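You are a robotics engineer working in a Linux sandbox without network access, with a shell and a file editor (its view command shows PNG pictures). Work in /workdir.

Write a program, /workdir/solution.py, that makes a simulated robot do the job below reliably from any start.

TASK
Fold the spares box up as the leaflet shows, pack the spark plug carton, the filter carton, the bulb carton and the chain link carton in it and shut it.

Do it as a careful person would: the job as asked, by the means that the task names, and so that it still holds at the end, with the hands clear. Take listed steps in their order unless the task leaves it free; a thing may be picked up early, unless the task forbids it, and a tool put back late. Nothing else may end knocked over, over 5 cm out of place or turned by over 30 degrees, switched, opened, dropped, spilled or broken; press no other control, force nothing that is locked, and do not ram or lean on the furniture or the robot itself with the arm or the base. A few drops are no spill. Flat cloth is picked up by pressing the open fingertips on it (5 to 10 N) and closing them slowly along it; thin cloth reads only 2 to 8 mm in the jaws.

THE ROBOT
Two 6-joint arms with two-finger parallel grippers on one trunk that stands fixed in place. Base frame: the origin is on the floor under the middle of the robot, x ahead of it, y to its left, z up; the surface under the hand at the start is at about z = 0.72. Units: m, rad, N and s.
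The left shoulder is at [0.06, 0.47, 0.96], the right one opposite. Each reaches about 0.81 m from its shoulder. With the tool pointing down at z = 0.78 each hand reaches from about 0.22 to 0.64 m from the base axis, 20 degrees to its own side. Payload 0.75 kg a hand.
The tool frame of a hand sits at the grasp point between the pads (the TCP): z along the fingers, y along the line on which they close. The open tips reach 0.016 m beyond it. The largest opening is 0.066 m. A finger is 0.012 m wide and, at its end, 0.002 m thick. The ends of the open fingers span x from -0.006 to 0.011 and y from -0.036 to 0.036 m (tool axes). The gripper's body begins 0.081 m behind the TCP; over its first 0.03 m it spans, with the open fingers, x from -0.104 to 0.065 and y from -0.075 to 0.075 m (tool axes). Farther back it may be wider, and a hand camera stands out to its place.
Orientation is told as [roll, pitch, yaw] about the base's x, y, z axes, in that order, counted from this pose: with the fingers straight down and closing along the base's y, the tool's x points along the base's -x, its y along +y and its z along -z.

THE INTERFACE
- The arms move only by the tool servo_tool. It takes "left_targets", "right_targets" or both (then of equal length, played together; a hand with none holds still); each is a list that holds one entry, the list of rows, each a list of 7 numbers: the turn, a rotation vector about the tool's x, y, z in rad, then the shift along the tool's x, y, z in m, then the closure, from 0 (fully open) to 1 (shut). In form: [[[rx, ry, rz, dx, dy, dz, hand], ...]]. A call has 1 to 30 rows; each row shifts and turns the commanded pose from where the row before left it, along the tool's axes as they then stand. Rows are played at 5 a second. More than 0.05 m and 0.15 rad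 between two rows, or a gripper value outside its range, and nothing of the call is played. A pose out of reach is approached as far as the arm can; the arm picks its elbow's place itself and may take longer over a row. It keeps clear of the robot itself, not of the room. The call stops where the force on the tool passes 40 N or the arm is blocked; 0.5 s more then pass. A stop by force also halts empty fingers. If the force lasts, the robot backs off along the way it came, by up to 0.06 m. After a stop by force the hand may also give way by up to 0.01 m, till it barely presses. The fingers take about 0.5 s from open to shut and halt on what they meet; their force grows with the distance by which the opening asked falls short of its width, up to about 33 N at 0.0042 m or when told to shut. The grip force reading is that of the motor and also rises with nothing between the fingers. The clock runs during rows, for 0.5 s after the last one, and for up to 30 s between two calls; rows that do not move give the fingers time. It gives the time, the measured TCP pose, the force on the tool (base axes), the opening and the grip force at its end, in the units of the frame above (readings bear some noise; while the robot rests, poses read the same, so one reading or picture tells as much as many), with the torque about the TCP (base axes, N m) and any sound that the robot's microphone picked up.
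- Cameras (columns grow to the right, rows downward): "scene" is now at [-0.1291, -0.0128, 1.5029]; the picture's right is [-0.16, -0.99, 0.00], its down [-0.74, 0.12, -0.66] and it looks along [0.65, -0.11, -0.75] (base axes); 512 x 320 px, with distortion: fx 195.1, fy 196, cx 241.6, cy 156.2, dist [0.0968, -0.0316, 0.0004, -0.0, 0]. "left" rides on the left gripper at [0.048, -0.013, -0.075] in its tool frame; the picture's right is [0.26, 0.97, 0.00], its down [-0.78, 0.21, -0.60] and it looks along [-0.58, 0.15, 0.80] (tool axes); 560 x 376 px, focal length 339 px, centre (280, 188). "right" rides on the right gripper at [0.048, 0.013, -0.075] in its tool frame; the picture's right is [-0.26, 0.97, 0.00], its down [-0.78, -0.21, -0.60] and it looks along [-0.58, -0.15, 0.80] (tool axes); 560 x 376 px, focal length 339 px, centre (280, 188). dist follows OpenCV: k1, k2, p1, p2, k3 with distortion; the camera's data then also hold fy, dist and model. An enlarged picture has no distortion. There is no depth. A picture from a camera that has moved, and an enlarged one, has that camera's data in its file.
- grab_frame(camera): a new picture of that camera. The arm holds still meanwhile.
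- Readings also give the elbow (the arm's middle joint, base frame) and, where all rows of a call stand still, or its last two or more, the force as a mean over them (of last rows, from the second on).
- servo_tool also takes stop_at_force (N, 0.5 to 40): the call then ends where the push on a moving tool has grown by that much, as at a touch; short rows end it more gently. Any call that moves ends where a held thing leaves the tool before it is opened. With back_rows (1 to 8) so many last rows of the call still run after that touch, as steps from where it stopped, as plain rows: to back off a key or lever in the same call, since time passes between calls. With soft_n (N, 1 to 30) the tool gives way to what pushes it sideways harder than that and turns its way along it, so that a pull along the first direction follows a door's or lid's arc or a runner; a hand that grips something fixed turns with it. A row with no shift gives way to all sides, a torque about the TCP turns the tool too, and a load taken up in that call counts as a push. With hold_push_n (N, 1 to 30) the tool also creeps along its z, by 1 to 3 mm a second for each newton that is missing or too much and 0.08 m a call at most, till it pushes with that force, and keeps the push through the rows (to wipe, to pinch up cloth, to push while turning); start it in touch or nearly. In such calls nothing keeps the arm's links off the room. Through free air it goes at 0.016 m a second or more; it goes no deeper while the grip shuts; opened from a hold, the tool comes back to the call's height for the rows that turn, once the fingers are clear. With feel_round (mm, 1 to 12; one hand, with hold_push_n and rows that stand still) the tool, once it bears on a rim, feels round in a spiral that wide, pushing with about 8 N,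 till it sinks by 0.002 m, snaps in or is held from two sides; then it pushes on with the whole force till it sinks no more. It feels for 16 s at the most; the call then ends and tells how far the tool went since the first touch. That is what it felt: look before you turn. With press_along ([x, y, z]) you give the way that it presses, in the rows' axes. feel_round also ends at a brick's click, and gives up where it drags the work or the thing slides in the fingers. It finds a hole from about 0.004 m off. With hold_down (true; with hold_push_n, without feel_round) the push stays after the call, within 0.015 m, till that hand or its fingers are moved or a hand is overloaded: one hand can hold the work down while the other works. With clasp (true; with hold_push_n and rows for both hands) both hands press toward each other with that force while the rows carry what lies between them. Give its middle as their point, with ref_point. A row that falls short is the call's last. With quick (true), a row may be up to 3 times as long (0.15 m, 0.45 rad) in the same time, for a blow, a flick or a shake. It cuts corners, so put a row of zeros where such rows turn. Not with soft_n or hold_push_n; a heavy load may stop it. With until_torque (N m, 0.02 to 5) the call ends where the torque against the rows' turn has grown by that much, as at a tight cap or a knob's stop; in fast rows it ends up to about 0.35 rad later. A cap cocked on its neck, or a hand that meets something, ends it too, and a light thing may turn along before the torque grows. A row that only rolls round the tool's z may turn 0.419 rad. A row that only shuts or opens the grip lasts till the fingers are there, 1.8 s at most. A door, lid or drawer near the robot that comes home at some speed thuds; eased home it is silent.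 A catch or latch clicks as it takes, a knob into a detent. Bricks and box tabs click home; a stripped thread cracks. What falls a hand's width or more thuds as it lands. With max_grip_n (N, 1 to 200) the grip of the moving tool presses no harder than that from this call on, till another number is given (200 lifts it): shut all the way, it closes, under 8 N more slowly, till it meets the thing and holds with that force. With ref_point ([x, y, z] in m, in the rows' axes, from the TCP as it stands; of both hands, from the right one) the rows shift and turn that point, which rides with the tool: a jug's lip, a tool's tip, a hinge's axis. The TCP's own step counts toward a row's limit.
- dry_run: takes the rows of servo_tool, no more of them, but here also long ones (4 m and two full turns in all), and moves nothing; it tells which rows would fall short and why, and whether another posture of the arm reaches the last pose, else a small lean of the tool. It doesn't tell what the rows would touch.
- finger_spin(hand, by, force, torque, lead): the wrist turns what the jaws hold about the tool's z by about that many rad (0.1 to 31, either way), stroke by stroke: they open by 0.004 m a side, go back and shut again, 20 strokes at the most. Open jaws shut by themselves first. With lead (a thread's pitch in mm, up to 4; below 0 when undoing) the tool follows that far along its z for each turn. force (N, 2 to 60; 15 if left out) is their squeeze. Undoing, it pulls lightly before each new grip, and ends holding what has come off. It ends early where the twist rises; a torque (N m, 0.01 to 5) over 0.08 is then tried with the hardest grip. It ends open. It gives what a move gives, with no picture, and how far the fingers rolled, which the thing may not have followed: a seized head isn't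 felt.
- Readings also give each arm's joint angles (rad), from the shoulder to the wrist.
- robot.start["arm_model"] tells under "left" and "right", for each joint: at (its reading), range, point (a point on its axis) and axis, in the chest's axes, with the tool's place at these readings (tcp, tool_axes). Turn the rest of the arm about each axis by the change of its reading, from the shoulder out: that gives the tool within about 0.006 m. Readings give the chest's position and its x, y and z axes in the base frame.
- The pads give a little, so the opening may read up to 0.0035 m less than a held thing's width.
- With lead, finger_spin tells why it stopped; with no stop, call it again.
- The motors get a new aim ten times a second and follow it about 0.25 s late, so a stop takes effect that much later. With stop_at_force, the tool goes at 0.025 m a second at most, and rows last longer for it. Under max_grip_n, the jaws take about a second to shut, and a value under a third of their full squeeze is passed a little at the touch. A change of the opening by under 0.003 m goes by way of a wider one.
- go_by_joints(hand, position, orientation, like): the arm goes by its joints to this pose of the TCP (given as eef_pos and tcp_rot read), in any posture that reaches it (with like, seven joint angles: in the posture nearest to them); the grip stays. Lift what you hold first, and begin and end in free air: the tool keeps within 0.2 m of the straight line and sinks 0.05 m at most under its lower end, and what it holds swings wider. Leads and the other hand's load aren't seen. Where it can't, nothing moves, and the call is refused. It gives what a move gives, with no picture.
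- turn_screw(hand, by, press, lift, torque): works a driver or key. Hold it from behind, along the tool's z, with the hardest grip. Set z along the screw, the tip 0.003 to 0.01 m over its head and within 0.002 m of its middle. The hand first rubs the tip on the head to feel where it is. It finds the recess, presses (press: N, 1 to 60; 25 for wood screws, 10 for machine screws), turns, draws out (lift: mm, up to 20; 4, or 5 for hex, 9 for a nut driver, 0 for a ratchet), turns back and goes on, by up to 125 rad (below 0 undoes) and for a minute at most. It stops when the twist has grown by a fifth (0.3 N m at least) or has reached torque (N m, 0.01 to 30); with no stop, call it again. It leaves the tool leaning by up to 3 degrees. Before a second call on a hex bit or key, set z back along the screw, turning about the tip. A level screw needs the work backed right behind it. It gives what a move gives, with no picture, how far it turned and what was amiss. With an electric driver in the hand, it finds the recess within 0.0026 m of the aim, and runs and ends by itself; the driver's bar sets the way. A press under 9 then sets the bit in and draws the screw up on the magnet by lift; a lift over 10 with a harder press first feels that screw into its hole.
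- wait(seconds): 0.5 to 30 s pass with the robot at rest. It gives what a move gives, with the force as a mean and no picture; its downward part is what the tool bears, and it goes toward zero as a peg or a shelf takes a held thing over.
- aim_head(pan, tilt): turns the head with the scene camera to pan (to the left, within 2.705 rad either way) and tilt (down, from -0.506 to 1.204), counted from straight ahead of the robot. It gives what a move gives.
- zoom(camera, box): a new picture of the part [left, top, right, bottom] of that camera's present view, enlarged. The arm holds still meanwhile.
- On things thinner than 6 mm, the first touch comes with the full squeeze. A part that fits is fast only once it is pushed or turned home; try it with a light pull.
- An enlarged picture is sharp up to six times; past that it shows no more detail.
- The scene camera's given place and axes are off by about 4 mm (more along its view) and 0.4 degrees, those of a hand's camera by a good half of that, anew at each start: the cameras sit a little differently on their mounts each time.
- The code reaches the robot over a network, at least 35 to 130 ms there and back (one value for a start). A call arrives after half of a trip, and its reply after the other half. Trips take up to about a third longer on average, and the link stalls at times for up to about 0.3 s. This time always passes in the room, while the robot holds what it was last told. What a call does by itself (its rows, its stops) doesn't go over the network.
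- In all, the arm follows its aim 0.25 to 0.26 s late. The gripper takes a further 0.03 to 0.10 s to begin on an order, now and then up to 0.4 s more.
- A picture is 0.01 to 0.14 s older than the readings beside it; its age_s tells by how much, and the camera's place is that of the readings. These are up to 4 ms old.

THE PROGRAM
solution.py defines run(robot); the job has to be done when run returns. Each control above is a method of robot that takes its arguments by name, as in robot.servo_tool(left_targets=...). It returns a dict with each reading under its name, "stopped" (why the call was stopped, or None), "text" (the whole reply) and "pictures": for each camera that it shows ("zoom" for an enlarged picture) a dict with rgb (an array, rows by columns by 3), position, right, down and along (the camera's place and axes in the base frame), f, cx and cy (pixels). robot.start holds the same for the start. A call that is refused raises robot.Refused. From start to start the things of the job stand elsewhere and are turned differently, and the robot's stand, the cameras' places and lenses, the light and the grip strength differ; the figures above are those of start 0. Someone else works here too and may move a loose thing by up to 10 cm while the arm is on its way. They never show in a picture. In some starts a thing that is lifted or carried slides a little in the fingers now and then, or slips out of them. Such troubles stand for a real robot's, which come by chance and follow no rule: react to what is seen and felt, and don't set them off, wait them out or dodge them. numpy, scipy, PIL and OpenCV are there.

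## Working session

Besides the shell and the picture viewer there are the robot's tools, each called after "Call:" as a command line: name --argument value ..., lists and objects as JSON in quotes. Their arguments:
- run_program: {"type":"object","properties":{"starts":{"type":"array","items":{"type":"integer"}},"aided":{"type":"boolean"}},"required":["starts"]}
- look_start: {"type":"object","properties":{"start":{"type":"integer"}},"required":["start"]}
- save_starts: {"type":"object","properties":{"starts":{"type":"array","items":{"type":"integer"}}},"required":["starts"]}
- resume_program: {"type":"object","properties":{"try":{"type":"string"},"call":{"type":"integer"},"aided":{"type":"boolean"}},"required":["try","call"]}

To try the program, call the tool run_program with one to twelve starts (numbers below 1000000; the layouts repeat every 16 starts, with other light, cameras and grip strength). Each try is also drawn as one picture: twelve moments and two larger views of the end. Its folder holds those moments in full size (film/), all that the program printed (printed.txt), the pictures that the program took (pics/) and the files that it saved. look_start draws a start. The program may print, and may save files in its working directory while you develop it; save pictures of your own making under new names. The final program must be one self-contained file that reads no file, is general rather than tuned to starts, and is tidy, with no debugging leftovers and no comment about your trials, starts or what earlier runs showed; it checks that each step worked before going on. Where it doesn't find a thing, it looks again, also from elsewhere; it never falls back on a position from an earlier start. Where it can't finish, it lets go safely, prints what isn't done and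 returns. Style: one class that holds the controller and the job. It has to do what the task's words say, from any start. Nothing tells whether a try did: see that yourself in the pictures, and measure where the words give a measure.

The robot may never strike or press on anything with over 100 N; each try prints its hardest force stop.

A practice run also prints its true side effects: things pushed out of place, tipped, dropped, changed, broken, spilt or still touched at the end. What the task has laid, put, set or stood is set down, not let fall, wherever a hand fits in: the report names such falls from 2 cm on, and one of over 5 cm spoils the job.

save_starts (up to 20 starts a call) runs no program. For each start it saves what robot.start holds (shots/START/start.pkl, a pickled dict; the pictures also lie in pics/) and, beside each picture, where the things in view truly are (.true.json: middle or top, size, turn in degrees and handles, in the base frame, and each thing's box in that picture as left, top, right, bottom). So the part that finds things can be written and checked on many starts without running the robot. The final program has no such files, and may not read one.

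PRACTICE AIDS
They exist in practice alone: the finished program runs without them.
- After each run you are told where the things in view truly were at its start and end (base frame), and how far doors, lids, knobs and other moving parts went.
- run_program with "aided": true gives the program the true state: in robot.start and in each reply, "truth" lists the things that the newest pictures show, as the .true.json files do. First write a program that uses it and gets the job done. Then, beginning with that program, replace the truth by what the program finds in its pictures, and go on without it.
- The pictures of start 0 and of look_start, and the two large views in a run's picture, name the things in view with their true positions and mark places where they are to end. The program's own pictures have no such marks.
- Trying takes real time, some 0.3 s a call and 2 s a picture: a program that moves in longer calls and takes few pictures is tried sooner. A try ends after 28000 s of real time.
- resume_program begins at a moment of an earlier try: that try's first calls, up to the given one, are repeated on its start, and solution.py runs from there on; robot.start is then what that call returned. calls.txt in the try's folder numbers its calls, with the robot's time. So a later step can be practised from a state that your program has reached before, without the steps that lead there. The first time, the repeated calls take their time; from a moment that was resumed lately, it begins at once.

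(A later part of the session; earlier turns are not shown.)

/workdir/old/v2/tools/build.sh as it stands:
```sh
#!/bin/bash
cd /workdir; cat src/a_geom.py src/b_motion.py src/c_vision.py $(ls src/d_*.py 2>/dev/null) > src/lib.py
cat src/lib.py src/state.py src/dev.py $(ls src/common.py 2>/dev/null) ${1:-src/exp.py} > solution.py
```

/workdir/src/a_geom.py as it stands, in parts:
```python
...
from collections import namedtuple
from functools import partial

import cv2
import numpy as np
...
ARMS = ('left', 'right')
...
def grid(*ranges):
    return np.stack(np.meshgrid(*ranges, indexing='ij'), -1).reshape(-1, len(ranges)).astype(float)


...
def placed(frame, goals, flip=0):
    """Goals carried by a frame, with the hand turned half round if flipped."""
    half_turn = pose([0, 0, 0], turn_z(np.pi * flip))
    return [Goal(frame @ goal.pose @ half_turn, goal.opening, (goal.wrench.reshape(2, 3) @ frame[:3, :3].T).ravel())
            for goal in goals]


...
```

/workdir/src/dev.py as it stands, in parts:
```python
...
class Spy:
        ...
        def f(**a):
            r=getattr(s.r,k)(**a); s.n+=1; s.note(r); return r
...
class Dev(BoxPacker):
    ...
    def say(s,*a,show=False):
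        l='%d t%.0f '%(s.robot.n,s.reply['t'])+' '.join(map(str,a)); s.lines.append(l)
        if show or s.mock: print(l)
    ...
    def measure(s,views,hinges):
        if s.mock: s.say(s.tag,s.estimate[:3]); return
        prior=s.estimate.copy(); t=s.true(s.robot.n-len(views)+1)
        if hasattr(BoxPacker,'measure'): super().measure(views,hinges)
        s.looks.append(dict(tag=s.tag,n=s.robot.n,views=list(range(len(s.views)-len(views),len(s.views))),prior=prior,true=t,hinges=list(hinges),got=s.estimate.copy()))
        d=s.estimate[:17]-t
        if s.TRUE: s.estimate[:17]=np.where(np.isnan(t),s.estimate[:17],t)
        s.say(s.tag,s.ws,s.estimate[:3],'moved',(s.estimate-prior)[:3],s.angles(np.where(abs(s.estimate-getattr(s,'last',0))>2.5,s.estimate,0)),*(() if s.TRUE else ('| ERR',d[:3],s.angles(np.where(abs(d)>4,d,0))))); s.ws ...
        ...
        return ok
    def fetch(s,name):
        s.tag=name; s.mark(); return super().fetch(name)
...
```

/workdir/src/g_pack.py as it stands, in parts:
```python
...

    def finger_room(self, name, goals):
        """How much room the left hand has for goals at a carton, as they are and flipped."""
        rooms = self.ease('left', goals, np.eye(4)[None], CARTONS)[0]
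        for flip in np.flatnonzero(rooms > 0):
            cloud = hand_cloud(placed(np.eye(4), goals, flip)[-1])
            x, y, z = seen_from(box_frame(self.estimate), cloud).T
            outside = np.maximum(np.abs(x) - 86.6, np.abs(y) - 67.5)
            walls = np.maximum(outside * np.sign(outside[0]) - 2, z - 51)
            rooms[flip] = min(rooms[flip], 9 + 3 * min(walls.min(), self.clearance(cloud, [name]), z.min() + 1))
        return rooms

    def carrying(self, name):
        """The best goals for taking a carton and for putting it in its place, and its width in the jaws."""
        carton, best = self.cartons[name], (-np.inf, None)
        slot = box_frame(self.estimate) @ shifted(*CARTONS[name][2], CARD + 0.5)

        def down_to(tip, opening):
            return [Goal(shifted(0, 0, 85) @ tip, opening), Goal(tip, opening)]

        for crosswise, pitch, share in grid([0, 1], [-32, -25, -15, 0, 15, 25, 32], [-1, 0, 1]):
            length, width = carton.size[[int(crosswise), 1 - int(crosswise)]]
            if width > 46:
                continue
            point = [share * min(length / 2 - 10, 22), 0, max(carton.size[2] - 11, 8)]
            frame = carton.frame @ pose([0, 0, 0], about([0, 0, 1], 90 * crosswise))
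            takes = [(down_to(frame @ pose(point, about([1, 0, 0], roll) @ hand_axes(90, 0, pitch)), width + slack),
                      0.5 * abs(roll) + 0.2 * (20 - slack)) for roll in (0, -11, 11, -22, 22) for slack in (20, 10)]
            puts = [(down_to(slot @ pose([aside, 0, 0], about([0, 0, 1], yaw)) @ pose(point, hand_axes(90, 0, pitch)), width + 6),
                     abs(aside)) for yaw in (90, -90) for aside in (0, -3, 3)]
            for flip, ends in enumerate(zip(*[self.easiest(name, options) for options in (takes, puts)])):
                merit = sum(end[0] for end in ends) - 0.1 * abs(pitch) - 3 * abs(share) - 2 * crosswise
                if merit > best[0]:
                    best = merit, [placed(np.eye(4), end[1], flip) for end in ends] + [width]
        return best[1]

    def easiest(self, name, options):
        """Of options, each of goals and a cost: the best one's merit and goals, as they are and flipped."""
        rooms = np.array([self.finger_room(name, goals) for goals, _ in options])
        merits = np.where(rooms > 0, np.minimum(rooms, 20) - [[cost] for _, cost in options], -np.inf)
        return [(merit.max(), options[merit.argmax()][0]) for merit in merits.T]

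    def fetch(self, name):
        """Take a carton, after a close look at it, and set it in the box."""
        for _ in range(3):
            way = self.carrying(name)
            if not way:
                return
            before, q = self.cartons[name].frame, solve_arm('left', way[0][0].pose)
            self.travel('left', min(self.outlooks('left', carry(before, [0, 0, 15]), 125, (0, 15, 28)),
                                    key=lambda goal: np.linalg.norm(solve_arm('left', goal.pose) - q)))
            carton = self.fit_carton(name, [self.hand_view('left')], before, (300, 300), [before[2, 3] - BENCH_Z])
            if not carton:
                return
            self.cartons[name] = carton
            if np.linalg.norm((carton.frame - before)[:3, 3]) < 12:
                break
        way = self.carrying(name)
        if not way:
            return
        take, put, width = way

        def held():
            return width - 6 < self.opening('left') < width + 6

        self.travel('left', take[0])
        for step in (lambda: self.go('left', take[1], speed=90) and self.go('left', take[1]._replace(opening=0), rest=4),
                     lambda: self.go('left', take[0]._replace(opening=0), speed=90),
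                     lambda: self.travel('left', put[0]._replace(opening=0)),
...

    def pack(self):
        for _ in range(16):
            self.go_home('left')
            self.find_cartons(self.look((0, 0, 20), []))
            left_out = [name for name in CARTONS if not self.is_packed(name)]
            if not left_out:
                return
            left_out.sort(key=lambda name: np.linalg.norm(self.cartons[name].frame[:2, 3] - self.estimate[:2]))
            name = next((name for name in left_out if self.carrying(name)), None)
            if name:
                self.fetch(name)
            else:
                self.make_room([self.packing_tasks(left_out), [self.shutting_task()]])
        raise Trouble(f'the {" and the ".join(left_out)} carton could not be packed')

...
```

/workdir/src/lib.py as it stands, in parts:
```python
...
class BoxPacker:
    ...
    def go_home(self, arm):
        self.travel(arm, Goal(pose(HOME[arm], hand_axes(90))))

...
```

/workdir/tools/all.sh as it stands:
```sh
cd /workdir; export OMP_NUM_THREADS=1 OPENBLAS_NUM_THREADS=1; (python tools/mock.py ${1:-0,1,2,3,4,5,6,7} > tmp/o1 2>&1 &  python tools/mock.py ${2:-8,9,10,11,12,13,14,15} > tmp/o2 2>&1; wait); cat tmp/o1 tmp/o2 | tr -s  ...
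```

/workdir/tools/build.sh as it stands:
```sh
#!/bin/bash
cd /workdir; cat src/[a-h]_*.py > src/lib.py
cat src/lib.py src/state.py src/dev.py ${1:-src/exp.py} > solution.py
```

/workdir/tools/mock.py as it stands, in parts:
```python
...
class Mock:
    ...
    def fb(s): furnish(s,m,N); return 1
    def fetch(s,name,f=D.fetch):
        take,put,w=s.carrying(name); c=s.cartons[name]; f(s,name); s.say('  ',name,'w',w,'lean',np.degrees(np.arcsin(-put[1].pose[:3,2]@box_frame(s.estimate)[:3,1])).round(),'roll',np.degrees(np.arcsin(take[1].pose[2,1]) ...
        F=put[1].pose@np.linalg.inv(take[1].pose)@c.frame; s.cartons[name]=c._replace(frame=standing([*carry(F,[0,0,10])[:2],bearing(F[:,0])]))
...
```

```bash
cd /workdir && python - <<'E'
s=open('src/g_pack.py').read()
i=s.index('    def finger_room'); j=s.index('    def pack(')
t=s[i:j].replace("'left'","arm").replace("finger_room(self, name","finger_room(self, arm, name").replace("finger_room(name","finger_room(arm, name").replace("carrying(self, name","carrying(self, arm, name").replace("carrying(name","carrying(arm, name").replace("easiest(self, name","easiest(self, arm, name").replace("easiest(name","easiest(arm, name").replace("fetch(self, name","fetch(self, arm, name").replace("the left hand has","a hand has")
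s=s[:i]+t+s[j:]
s=s.replace('''            name = next((name for name in left_out if self.carrying(name)), None)
            if name:
                self.fetch(name)
''','''            arm, name = next(((arm, name) for name in left_out for arm in ARMS[::-1] if self.carrying(arm, name)), (None, None))
            if arm == 'left':
                self.go_home('right')
            if arm:
                self.fetch(arm, name)
''')
open('src/g_pack.py','w').write(s)
s=open('src/dev.py').read().replace("def fetch(s,name)","def fetch(s,arm,name)").replace("fetch(name)","fetch(arm,name)"); open('src/dev.py','w').write(s)
s=open('tools/mock.py').read().replace("def fetch(s,name","def fetch(s,arm,name").replace("carrying(name)","carrying(arm,name)").replace("f(s,name)","f(s,arm,name)").replace("finger_room(name","finger_room(arm,name").replace("s.say('  ',name,","s.say('  ',arm,name,"); open('tools/mock.py','w').write(s)
E
tools/build.sh; python tools/mock.py 1 v | tail -12
```

```text
210 t579 spark plug [ 380. -212.  189.]
216 t591    right filter w 32.0 lean 15.0 roll 22.0 13.0 16.0
220 t596 filter [ 380. -212.  189.]
229 t618 move [344. -68. 180.]
233 t620 move [344. -68. 180.]
241 t638    left bulb w 45.0 lean -25.0 roll 0.0 21.0 16.0
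246 t648 bulb [344. -68. 180.]
254 t666    left chain link w 40.0 lean -15.0 roll 0.0 22.0 22.0
259 t677 chain link [344. -68. 180.]
276 t729 shut the lid [344. -68. 180.]

layout 1 t 729 cpu 51
```

```bash
cd /workdir && python - <<'E'
s=open('src/g_pack.py').read()
s=s.replace('''    def carrying(self, arm, name):
        """The best goals for taking a carton and for putting it in its place, and its width in the jaws."""''','''    def carrying(self, name, arms=ARMS):
        """The best arm and goals for taking a carton and for putting it in its place, and its width in the jaws."""''')
s=s.replace("for crosswise, pitch, share in grid([0, 1], [-32, -25, -15, 0, 15, 25, 32], [-1, 0, 1]):","for arm, crosswise, pitch, share in product(arms, (0, 1), (-32, -25, -15, 0, 15, 25, 32), (-1, 0, 1)):").replace("[[int(crosswise), 1 - int(crosswise)]]","[[crosswise, 1 - crosswise]]")
s=s.replace("best = merit, [placed(np.eye(4), end[1], flip) for end in ends] + [width]","best = merit, (arm, *[placed(np.eye(4), end[1], flip) for end in ends], width)")
s=s.replace("way = self.carrying(arm, name)","way = self.carrying(name, [arm])").replace("way[0][0].pose","way[1][0].pose").replace("take, put, width = way","_, take, put, width = way")
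i=s.index("            arm, name = next("); j=s.index("            else:\n                self.make_room")
s=s[:i]+'''            for name in left_out:
                way = self.carrying(name)
                if way:
                    if way[0] == 'left':
                        self.go_home('right')
                    self.fetch(way[0], name)
                    break
'''+s[j:]
open('src/g_pack.py','w').write(s)
s=open('src/a_geom.py').read().replace("from functools import partial\n","from functools import partial\nfrom itertools import product\n"); open('src/a_geom.py','w').write(s)
s=open('tools/mock.py').read().replace("take,put,w=s.carrying(arm,name)","_,take,put,w=s.carrying(name,[arm])"); open('tools/mock.py','w').write(s)
E
tools/build.sh; bash tools/all.sh 1 10
```

```text
(416 -284 108) (434 -284 225) (524 -266 108) (380 -212 189) (344 -68 180)	layout 1 t 729 cpu 57
(416 -230 117) (344 -212 9) (524 -230 108) (344 -68 180)	layout 10 t 743 cpu 59
```

Call:
run_program --starts '[15,6,1,10,4,12]' --aided true

```text
start 15: the program ran to its end; ended at 71 s after 35 calls; force stops 0; side effects: none; picture: runs/050_start15/film.png
truly, at the start (base frame, m): spares box middle [0.487, -0.185, 0.721], turned 144.0 degrees; spark plug carton middle [0.494, 0.061, 0.731], turned -153.0 degrees; spares box inside top [0.486, -0.187, 0.723], turned 144.0 degrees; filter carton middle [0.563, 0.143, 0.731], turned 45.0 degrees; bulb carton middle [0.716, 0.28, 0.73], turned 124.0 degrees; chain link carton middle [0.64, 0.278, 0.729], turned 122.0 degrees; spares box right side middle [0.398, -0.12, 0.721], turned to 0.0 degrees (shut 90.0, open 0.0); spares box right back ear middle [0.342, -0.197, 0.721], turned to 0.0 degrees (shut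 90.0, open 0.0); spares box right front ear middle [0.456, -0.042, 0.721], turned to -0.0 degrees (shut 90.0, open 0.0); spares box right lid wing middle [0.294, -0.279, 0.721], turned to 0.0 degrees (shut 90.0, open 0.0); spares box back wall middle [0.43, -0.263, 0.721], turned to -0.0 degrees (shut 90.0, open 0.0); spares box front wall middle [0.544, -0.108, 0.721], turned to -0.0 degrees (shut 90.0, open 0.0); spares box wall top middle [0.56, -0.086, 0.721], turned to -0.0 degrees (shut 90.0, open 0.0); spares box lid middle [0.376, -0.335, 0.721], turned to -0.0 degrees (shut 90.0, open 0.0); spares box inner wall middle [0.576, -0.065, 0.721], turned to -0.0 degrees (shut 90.0, open 0.0); spares box left side middle [0.576, -0.251, 0.721], turned to 0.0 degrees (shut 90.0, open 0.0)
truly, at the end (base frame, m): spares box middle [0.487, -0.185, 0.721], turned 144.0 degrees; spark plug carton middle [0.494, 0.061, 0.731], turned -153.0 degrees; spares box inside top [0.486, -0.187, 0.723], turned 144.0 degrees; filter carton middle [0.563, 0.143, 0.731], turned 45.0 degrees; bulb carton middle [0.716, 0.28, 0.73], turned 124.0 degrees; chain link carton middle [0.64, 0.278, 0.729], turned 122.0 degrees; spares box lid flap middle [0.326, -0.405, 0.721], turned to 0.0 degrees (shut 90.0, open 0.0); spares box left lid wing middle [0.455, -0.397, 0.721], turned to 0.0 degrees (shut 90.0, open 0.0); spares box lid middle [0.376, -0.335, 0.721], turned to -0.0 degrees (shut 90.0, open 0.0); spares box right lid wing middle [0.294, -0.279, 0.721], turned to 0.0 degrees (shut 90.0, open 0.0); spares box left back ear middle [0.519, -0.328, 0.721], turned to 0.0 degrees (shut 90.0, open 0.0)
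truly, parts that move: spares box right side turns from 90 (shut) to 0 (open) degrees: 0 at the start, 0 to 0 on the way, 0 at the end; spares box right back ear turns from 90 (shut) to 0 (open) degrees: 0 at the start, 0 to 0 on the way, 0 at the end; spares box right front ear turns from 90 (shut) to 0 (open) degrees: -0 at the start, -0 to -0 on the way, -0 at the end; spares box right lid wing turns from 90 (shut) to 0 (open) degrees: 0 at the start, 0 to 0 on the way, 0 at the end; spares box back wall turns from 90 (shut) to 0 (open) degrees: -0 at the start, -0 to -0 on the way, -0 at the end; spares box front wall turns from 90 (shut) to 0 (open) degrees: -0 at the start, -0 to -0 on the way, -0 at the end; spares box wall top turns from 90 (shut) to 0 (open) degrees: -0 at the start, -0 to -0 on the way, -0 at the end; spares box lid turns from 90 (shut) to 0 (open) degrees: -0 at the start, -0 to -0 on the way, -0 at the end
35 t69 File "solution.py", line 1410, in experiment
    x.survey(); x.fold_box(); x.pack(); x.PEEK=['shut the lid']; x.shut()
    ~~~~~~~~^^
  File "solution.py", line 1077, in survey
    self.find_cartons()
    ~~~~~~~~~~~~~~~~~^^
  File "solution.py", line 1095, in find_cartons
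    or self.fit_carton(name, views, self.bench, BENCH + 60))
       ~~~~~~~~~~~~~~~^^^^^^^^^^^^^^^^^^^^^^^^^^^^^^^^^^^^^
  File "solution.py", line 1393, in fit_carton
    e=carry(c.frame,[0,0,c.size[2]/2])-1000*np.array(t['centre'])-np.r_[s.t0[:2],0]; y=(bearing(c.frame[:,0])-t['yaw']+90)%180-90
                                                                        ^^^^
AttributeError: 'Dev' object has no attribute 't0'

start 6: the program ran to its end; ended at 79 s after 37 calls; force stops 0; side effects: none; picture: runs/050_start6/film.png
truly, at the start (base frame, m): spares box middle [0.265, -0.197, 0.721], turned 127.0 degrees; spark plug carton middle [0.312, 0.063, 0.731], turned -61.0 degrees; spares box inside top [0.264, -0.198, 0.723], turned 127.0 degrees; filter carton middle [0.419, 0.124, 0.731], turned 42.0 degrees; bulb carton middle [0.505, 0.262, 0.73], turned -142.0 degrees; chain link carton middle [0.425, 0.223, 0.729], turned -63.0 degrees; spares box wall top middle [0.364, -0.124, 0.721], turned to -0.0 degrees (shut 90.0, open 0.0); spares box front wall middle [0.342, -0.14, 0.721], turned to -0.0 degrees (shut 90.0, open 0.0); spares box inner wall middle [0.386, -0.108, 0.721], turned to 0.0 degrees (shut 90.0, open 0.0); spares box left front ear middle [0.41, -0.228, 0.721], turned to -0.0 degrees (shut 90.0, open 0.0); spares box left side middle [0.332, -0.286, 0.721], turned to 0.0 degrees (shut 90.0, open 0.0); spares box right front ear middle [0.278, -0.051, 0.721], turned to -0.0 degrees (shut 90.0, open 0.0); box leaflet middle [0.613, 0.09, 0.853], turned -138.0 degrees; spares box right side middle [0.199, -0.109, 0.721], turned to 0.0 degrees (shut 90.0, open 0.0); spares box back wall middle [0.189, -0.255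, 0.721], turned to -0.0 degrees (shut 90.0, open 0.0); spares box left back ear middle [0.255, -0.343, 0.721], turned to 0.0 degrees (shut 90.0, open 0.0)
truly, at the end (base frame, m): spares box middle [0.265, -0.197, 0.721], turned 127.0 degrees; spark plug carton middle [0.312, 0.063, 0.731], turned -61.0 degrees; spares box inside top [0.264, -0.198, 0.723], turned 127.0 degrees; filter carton middle [0.419, 0.124, 0.731], turned 42.0 degrees; bulb carton middle [0.505, 0.262, 0.73], turned -142.0 degrees; chain link carton middle [0.425, 0.223, 0.729], turned -63.0 degrees; spares box left lid wing middle [0.174, -0.391, 0.721], turned to 0.0 degrees (shut 90.0, open 0.0); spares box left back ear middle [0.255, -0.343, 0.721], turned to 0.0 degrees (shut 90.0, open 0.0); spares box left side middle [0.332, -0.286, 0.721], turned to 0.0 degrees (shut 90.0, open 0.0)
truly, parts that move: spares box wall top turns from 90 (shut) to 0 (open) degrees: -0 at the start, -0 to -0 on the way, -0 at the end; spares box front wall turns from 90 (shut) to 0 (open) degrees: -0 at the start, -0 to -0 on the way, -0 at the end; spares box inner wall turns from 90 (shut) to 0 (open) degrees: 0 at the start, 0 to 0 on the way, 0 at the end; spares box left front ear turns from 90 (shut) to 0 (open) degrees: -0 at the start, -0 to -0 on the way, -0 at the end; spares box left side turns from 90 (shut) to 0 (open) degrees: 0 at the start, 0 to 0 on the way, 0 at the end; spares box right front ear turns from 90 (shut) to 0 (open) degrees: -0 at the start, -0 to -0 on the way, -0 at the end; spares box right side turns from 90 (shut) to 0 (open) degrees: 0 at the start, 0 to 0 on the way, 0 at the end; spares box back wall turns from 90 (shut) to 0 (open) degrees: -0 at the start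, -0 to -0 on the way, -0 at the end
37 t78 File "solution.py", line 1410, in experiment
    x.survey(); x.fold_box(); x.pack(); x.PEEK=['shut the lid']; x.shut()
    ~~~~~~~~^^
  File "solution.py", line 1077, in survey
    self.find_cartons()
    ~~~~~~~~~~~~~~~~~^^
  File "solution.py", line 1095, in find_cartons
    or self.fit_carton(name, views, self.bench, BENCH + 60))
       ~~~~~~~~~~~~~~~^^^^^^^^^^^^^^^^^^^^^^^^^^^^^^^^^^^^^
  File "solution.py", line 1393, in fit_carton
    e=carry(c.frame,[0,0,c.size[2]/2])-1000*np.array(t['centre'])-np.r_[s.t0[:2],0]; y=(bearing(c.frame[:,0])-t['yaw']+90)%180-90
                                                                        ^^^^
AttributeError: 'Dev' object has no attribute 't0'

start 1: the program ran to its end; ended at 83 s after 38 calls; force stops 0; side effects: none; picture: runs/050_start1/film.png
truly, at the start (base frame, m): spares box middle [0.324, -0.259, 0.721], turned 108.0 degrees; spark plug carton middle [0.342, -0.025, 0.731], turned 132.0 degrees; spares box inside top [0.322, -0.259, 0.723], turned 108.0 degrees; filter carton middle [0.444, 0.063, 0.731], turned 170.0 degrees; bulb carton middle [0.539, 0.118, 0.73], turned -125.0 degrees; chain link carton middle [0.615, 0.246, 0.729], turned -96.0 degrees; spares box front wall middle [0.415, -0.23, 0.721], turned to -0.0 degrees (shut 90.0, open 0.0); spares box right front ear middle [0.384, -0.124, 0.721], turned to -0.0 degrees (shut 90.0, open 0.0); spares box wall top middle [0.442, -0.222, 0.721], turned to -0.0 degrees (shut 90.0, open 0.0); spares box right side middle [0.291, -0.153, 0.721], turned to 0.0 degrees (shut 90.0, open 0.0); spares box inner wall middle [0.467, -0.214, 0.721], turned to 0.0 degrees (shut 90.0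, open 0.0); spares box left front ear middle [0.45, -0.335, 0.721], turned to -0.0 degrees (shut 90.0, open 0.0); spares box back wall middle [0.233, -0.288, 0.721], turned to -0.0 degrees (shut 90.0, open 0.0); spares box left side middle [0.357, -0.364, 0.721], turned to 0.0 degrees (shut 90.0, open 0.0); spares box left back ear middle [0.267, -0.393, 0.721], turned to 0.0 degrees (shut 90.0, open 0.0); box leaflet middle [0.695, 0.03, 0.853], turned -131.0 degrees
truly, at the end (base frame, m): spares box middle [0.324, -0.259, 0.721], turned 108.0 degrees; spark plug carton middle [0.342, -0.025, 0.731], turned 132.0 degrees; spares box inside top [0.322, -0.259, 0.723], turned 108.0 degrees; filter carton middle [0.444, 0.063, 0.731], turned 170.0 degrees; bulb carton middle [0.539, 0.118, 0.73], turned -125.0 degrees; chain link carton middle [0.615, 0.246, 0.729], turned -96.0 degrees; spares box left back ear middle [0.267, -0.393, 0.721], turned to 0.0 degrees (shut 90.0, open 0.0); spares box left side middle [0.357, -0.364, 0.721], turned to 0.0 degrees (shut 90.0, open 0.0); spares box left lid wing middle [0.174, -0.411, 0.721], turned to 0.0 degrees (shut 90.0, open 0.0); spares box left front ear middle [0.45, -0.335, 0.721], turned to -0.0 degrees (shut 90.0, open 0.0); spares box back wall middle [0.233, -0.288, 0.721], turned to -0.0 degrees (shut 90.0, open 0.0)
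truly, parts that move: spares box front wall turns from 90 (shut) to 0 (open) degrees: -0 at the start, -0 to -0 on the way, -0 at the end; spares box right front ear turns from 90 (shut) to 0 (open) degrees: -0 at the start, -0 to -0 on the way, -0 at the end; spares box wall top turns from 90 (shut) to 0 (open) degrees: -0 at the start, -0 to -0 on the way, -0 at the end; spares box right side turns from 90 (shut) to 0 (open) degrees: 0 at the start, 0 to 0 on the way, 0 at the end; spares box inner wall turns from 90 (shut) to 0 (open) degrees: 0 at the start, 0 to 0 on the way, 0 at the end; spares box left front ear turns from 90 (shut) to 0 (open) degrees: -0 at the start, -0 to -0 on the way, -0 at the end; spares box back wall turns from 90 (shut) to 0 (open) degrees: -0 at the start, -0 to -0 on the way, -0 at the end; spares box left side turns from 90 (shut) to 0 (open) degrees: 0 at the start, 0 to 0 on the way, 0 at the end
38 t81 File "solution.py", line 1410, in experiment
    x.survey(); x.fold_box(); x.pack(); x.PEEK=['shut the lid']; x.shut()
    ~~~~~~~~^^
  File "solution.py", line 1077, in survey
    self.find_cartons()
    ~~~~~~~~~~~~~~~~~^^
  File "solution.py", line 1095, in find_cartons
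    or self.fit_carton(name, views, self.bench, BENCH + 60))
       ~~~~~~~~~~~~~~~^^^^^^^^^^^^^^^^^^^^^^^^^^^^^^^^^^^^^
  File "solution.py", line 1393, in fit_carton
    e=carry(c.frame,[0,0,c.size[2]/2])-1000*np.array(t['centre'])-np.r_[s.t0[:2],0]; y=(bearing(c.frame[:,0])-t['yaw']+90)%180-90
                                                                        ^^^^
AttributeError: 'Dev' object has no attribute 't0'

start 10: the program ran to its end; ended at 95 s after 38 calls; force stops 0; side effects: none; picture: runs/050_start10/film.png
truly, at the start (base frame, m): spares box middle [0.308, -0.108, 0.721], turned 153.0 degrees; spark plug carton middle [0.428, 0.105, 0.731], turned 58.0 degrees; spares box inside top [0.307, -0.11, 0.723], turned 153.0 degrees; filter carton middle [0.488, 0.177, 0.731], turned 163.0 degrees; bulb carton middle [0.56, 0.134, 0.73], turned -32.0 degrees; chain link carton middle [0.531, 0.263, 0.729], turned -117.0 degrees; spares box front wall middle [0.352, -0.023, 0.721], turned to -0.0 degrees (shut 90.0, open 0.0); spares box wall top middle [0.365, 0.002, 0.721], turned to -0.0 degrees (shut 90.0, open 0.0); spares box inner wall middle [0.377, 0.026, 0.721], turned to 0.0 degrees (shut 90.0, open 0.0); spares box left front ear middle [0.451, -0.072, 0.721], turned to -0.0 degrees (shut 90.0, open 0.0); spares box left side middle [0.407, -0.159, 0.721], turned to 0.0 degrees (shut 90.0, open 0.0); spares box right front ear middle [0.254, 0.029, 0.721], turned to -0.0 degrees (shut 90.0, open 0.0); spares box right side middle [0.21, -0.057, 0.721], turned to 0.0 degrees (shut 90.0, open 0.0); spares box back wall middle [0.265, -0.193, 0.721], turned to -0.0 degrees (shut 90.0, open 0.0); spares box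 left back ear middle [0.363, -0.243, 0.721], turned to 0.0 degrees (shut 90.0, open 0.0); spares box lid middle [0.223, -0.274, 0.721], turned to -0.0 degrees (shut 90.0, open 0.0)
truly, at the end (base frame, m): spares box middle [0.308, -0.108, 0.721], turned 153.0 degrees; spark plug carton middle [0.428, 0.105, 0.731], turned 58.0 degrees; spares box inside top [0.307, -0.11, 0.723], turned 153.0 degrees; filter carton middle [0.488, 0.177, 0.731], turned 163.0 degrees; bulb carton middle [0.56, 0.134, 0.73], turned -32.0 degrees; chain link carton middle [0.531, 0.263, 0.729], turned -117.0 degrees; spares box left lid wing middle [0.311, -0.322, 0.721], turned to 0.0 degrees (shut 90.0, open 0.0); spares box lid flap middle [0.184, -0.35, 0.721], turned to 0.0 degrees (shut 90.0, open 0.0)
truly, parts that move: spares box front wall turns from 90 (shut) to 0 (open) degrees: -0 at the start, -0 to -0 on the way, -0 at the end; spares box wall top turns from 90 (shut) to 0 (open) degrees: -0 at the start, -0 to -0 on the way, -0 at the end; spares box inner wall turns from 90 (shut) to 0 (open) degrees: 0 at the start, 0 to 0 on the way, 0 at the end; spares box left front ear turns from 90 (shut) to 0 (open) degrees: -0 at the start, -0 to -0 on the way, -0 at the end; spares box left side turns from 90 (shut) to 0 (open) degrees: 0 at the start, 0 to 0 on the way, 0 at the end; spares box right front ear turns from 90 (shut) to 0 (open) degrees: -0 at the start, -0 to -0 on the way, -0 at the end; spares box right side turns from 90 (shut) to 0 (open) degrees: 0 at the start, 0 to 0 on the way, 0 at the end; spares box back wall turns from 90 (shut) to 0 (open) degrees: -0 at the start, -0 to -0 on the way, -0 at the end
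38 t94 File "solution.py", line 1410, in experiment
    x.survey(); x.fold_box(); x.pack(); x.PEEK=['shut the lid']; x.shut()
    ~~~~~~~~^^
  File "solution.py", line 1077, in survey
    self.find_cartons()
    ~~~~~~~~~~~~~~~~~^^
  File "solution.py", line 1095, in find_cartons
    or self.fit_carton(name, views, self.bench, BENCH + 60))
       ~~~~~~~~~~~~~~~^^^^^^^^^^^^^^^^^^^^^^^^^^^^^^^^^^^^^
  File "solution.py", line 1393, in fit_carton
    e=carry(c.frame,[0,0,c.size[2]/2])-1000*np.array(t['centre'])-np.r_[s.t0[:2],0]; y=(bearing(c.frame[:,0])-t['yaw']+90)%180-90
                                                                        ^^^^
AttributeError: 'Dev' object has no attribute 't0'

start 4: the program ran to its end; ended at 89 s after 39 calls; force stops 0; side effects: none; picture: runs/050_start4/film.png
truly, at the start (base frame, m): spares box middle [0.362, -0.111, 0.721], turned 105.0 degrees; spark plug carton middle [0.506, 0.091, 0.731], turned -42.0 degrees; spares box inside top [0.36, -0.111, 0.723], turned 105.0 degrees; filter carton middle [0.537, 0.165, 0.731], turned 7.0 degrees; bulb carton middle [0.634, 0.23, 0.73], turned 145.0 degrees; chain link carton middle [0.716, 0.31, 0.729], turned 42.0 degrees; spares box back wall middle [0.269, -0.135, 0.721], turned to -0.0 degrees (shut 90.0, open 0.0); spares box right side middle [0.334, -0.004, 0.721], turned to 0.0 degrees (shut 90.0, open 0.0); spares box front wall middle [0.455, -0.087, 0.721], turned to -0.0 degrees (shut 90.0, open 0.0); spares box right back ear middle [0.242, -0.028, 0.721], turned to 0.0 degrees (shut 90.0, open 0.0); spares box left side middle [0.39, -0.218, 0.721], turned to -0.0 degrees (shut 90.0, open 0.0); spares box wall top middle [0.481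, -0.08, 0.721], turned to -0.0 degrees (shut 90.0, open 0.0); spares box left back ear middle [0.298, -0.242, 0.721], turned to 0.0 degrees (shut 90.0, open 0.0); spares box right front ear middle [0.428, 0.021, 0.721], turned to -0.0 degrees (shut 90.0, open 0.0); spares box lid middle [0.182, -0.158, 0.721], turned to -0.0 degrees (shut 90.0, open 0.0); spares box inner wall middle [0.507, -0.073, 0.721], turned to -0.0 degrees (shut 90.0, open 0.0)
truly, at the end (base frame, m): spares box middle [0.362, -0.111, 0.721], turned 105.0 degrees; spark plug carton middle [0.506, 0.091, 0.731], turned -42.0 degrees; spares box inside top [0.36, -0.111, 0.723], turned 105.0 degrees; filter carton middle [0.537, 0.165, 0.731], turned 7.0 degrees; bulb carton middle [0.634, 0.23, 0.73], turned 145.0 degrees; chain link carton middle [0.716, 0.31, 0.729], turned 42.0 degrees
truly, parts that move: spares box back wall turns from 90 (shut) to 0 (open) degrees: -0 at the start, -0 to -0 on the way, -0 at the end; spares box right side turns from 90 (shut) to 0 (open) degrees: 0 at the start, 0 to 0 on the way, 0 at the end; spares box front wall turns from 90 (shut) to 0 (open) degrees: -0 at the start, -0 to -0 on the way, -0 at the end; spares box right back ear turns from 90 (shut) to 0 (open) degrees: 0 at the start, 0 to 0 on the way, 0 at the end; spares box left side turns from 90 (shut) to 0 (open) degrees: -0 at the start, -0 to -0 on the way, -0 at the end; spares box wall top turns from 90 (shut) to 0 (open) degrees: -0 at the start, -0 to -0 on the way, -0 at the end; spares box left back ear turns from 90 (shut) to 0 (open) degrees: 0 at the start, 0 to 0 on the way, 0 at the end; spares box right front ear turns from 90 (shut) to 0 (open) degrees: -0 at the start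, -0 to -0 on the way, -0 at the end
39 t88 File "solution.py", line 1410, in experiment
    x.survey(); x.fold_box(); x.pack(); x.PEEK=['shut the lid']; x.shut()
    ~~~~~~~~^^
  File "solution.py", line 1077, in survey
    self.find_cartons()
    ~~~~~~~~~~~~~~~~~^^
  File "solution.py", line 1095, in find_cartons
    or self.fit_carton(name, views, self.bench, BENCH + 60))
       ~~~~~~~~~~~~~~~^^^^^^^^^^^^^^^^^^^^^^^^^^^^^^^^^^^^^
  File "solution.py", line 1393, in fit_carton
    e=carry(c.frame,[0,0,c.size[2]/2])-1000*np.array(t['centre'])-np.r_[s.t0[:2],0]; y=(bearing(c.frame[:,0])-t['yaw']+90)%180-90
                                                                        ^^^^
AttributeError: 'Dev' object has no attribute 't0'

start 12: the program ran to its end; ended at 76 s after 36 calls; force stops 0; side effects: none; picture: runs/050_start12/film.png
truly, at the start (base frame, m): spares box middle [0.289, -0.202, 0.721], turned 122.0 degrees; spark plug carton middle [0.615, 0.136, 0.731], turned 79.0 degrees; spares box inside top [0.288, -0.203, 0.723], turned 122.0 degrees; filter carton middle [0.384, 0.013, 0.731], turned -62.0 degrees; bulb carton middle [0.453, 0.095, 0.73], turned 11.0 degrees; chain link carton middle [0.545, 0.085, 0.729], turned 80.0 degrees; spares box wall top middle [0.393, -0.137, 0.721], turned to -0.0 degrees (shut 90.0, open 0.0); spares box front wall middle [0.37, -0.151, 0.721], turned to -0.0 degrees (shut 90.0, open 0.0); spares box inner wall middle [0.416, -0.122, 0.721], turned to -0.0 degrees (shut 90.0, open 0.0); spares box left front ear middle [0.43, -0.244, 0.721], turned to -0.0 degrees (shut 90.0, open 0.0); spares box right front ear middle [0.313, -0.057, 0.721], turned to -0.0 degrees (shut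 90.0, open 0.0); spares box left side middle [0.348, -0.296, 0.721], turned to 0.0 degrees (shut 90.0, open 0.0); spares box right side middle [0.23, -0.108, 0.721], turned to 0.0 degrees (shut 90.0, open 0.0); spares box back wall middle [0.208, -0.253, 0.721], turned to -0.0 degrees (shut 90.0, open 0.0); spares box left back ear middle [0.267, -0.346, 0.721], turned to 0.0 degrees (shut 90.0, open 0.0); box leaflet middle [0.676, -0.018, 0.853], turned -135.0 degrees
truly, at the end (base frame, m): spares box middle [0.289, -0.202, 0.721], turned 122.0 degrees; spark plug carton middle [0.615, 0.136, 0.731], turned 79.0 degrees; spares box inside top [0.288, -0.203, 0.723], turned 122.0 degrees; filter carton middle [0.384, 0.013, 0.731], turned -62.0 degrees; bulb carton middle [0.453, 0.095, 0.73], turned 11.0 degrees; chain link carton middle [0.545, 0.085, 0.729], turned 80.0 degrees; spares box left back ear middle [0.267, -0.346, 0.721], turned to 0.0 degrees (shut 90.0, open 0.0); spares box left lid wing middle [0.182, -0.387, 0.721], turned to 0.0 degrees (shut 90.0, open 0.0); spares box left side middle [0.348, -0.296, 0.721], turned to 0.0 degrees (shut 90.0, open 0.0)
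truly, parts that move: spares box wall top turns from 90 (shut) to 0 (open) degrees: -0 at the start, -0 to -0 on the way, -0 at the end; spares box front wall turns from 90 (shut) to 0 (open) degrees: -0 at the start, -0 to -0 on the way, -0 at the end; spares box inner wall turns from 90 (shut) to 0 (open) degrees: -0 at the start, -0 to -0 on the way, -0 at the end; spares box left front ear turns from 90 (shut) to 0 (open) degrees: -0 at the start, -0 to -0 on the way, -0 at the end; spares box right front ear turns from 90 (shut) to 0 (open) degrees: -0 at the start, -0 to -0 on the way, -0 at the end; spares box left side turns from 90 (shut) to 0 (open) degrees: 0 at the start, 0 to 0 on the way, 0 at the end; spares box right side turns from 90 (shut) to 0 (open) degrees: 0 at the start, 0 to 0 on the way, 0 at the end; spares box back wall turns from 90 (shut) to 0 (open) degrees: -0 at the start, -0 to -0 on the way, -0 at the end
36 t75 File "solution.py", line 1410, in experiment
    x.survey(); x.fold_box(); x.pack(); x.PEEK=['shut the lid']; x.shut()
    ~~~~~~~~^^
  File "solution.py", line 1077, in survey
    self.find_cartons()
    ~~~~~~~~~~~~~~~~~^^
  File "solution.py", line 1095, in find_cartons
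    or self.fit_carton(name, views, self.bench, BENCH + 60))
       ~~~~~~~~~~~~~~~^^^^^^^^^^^^^^^^^^^^^^^^^^^^^^^^^^^^^
  File "solution.py", line 1393, in fit_carton
    e=carry(c.frame,[0,0,c.size[2]/2])-1000*np.array(t['centre'])-np.r_[s.t0[:2],0]; y=(bearing(c.frame[:,0])-t['yaw']+90)%180-90
                                                                        ^^^^
AttributeError: 'Dev' object has no attribute 't0'
```

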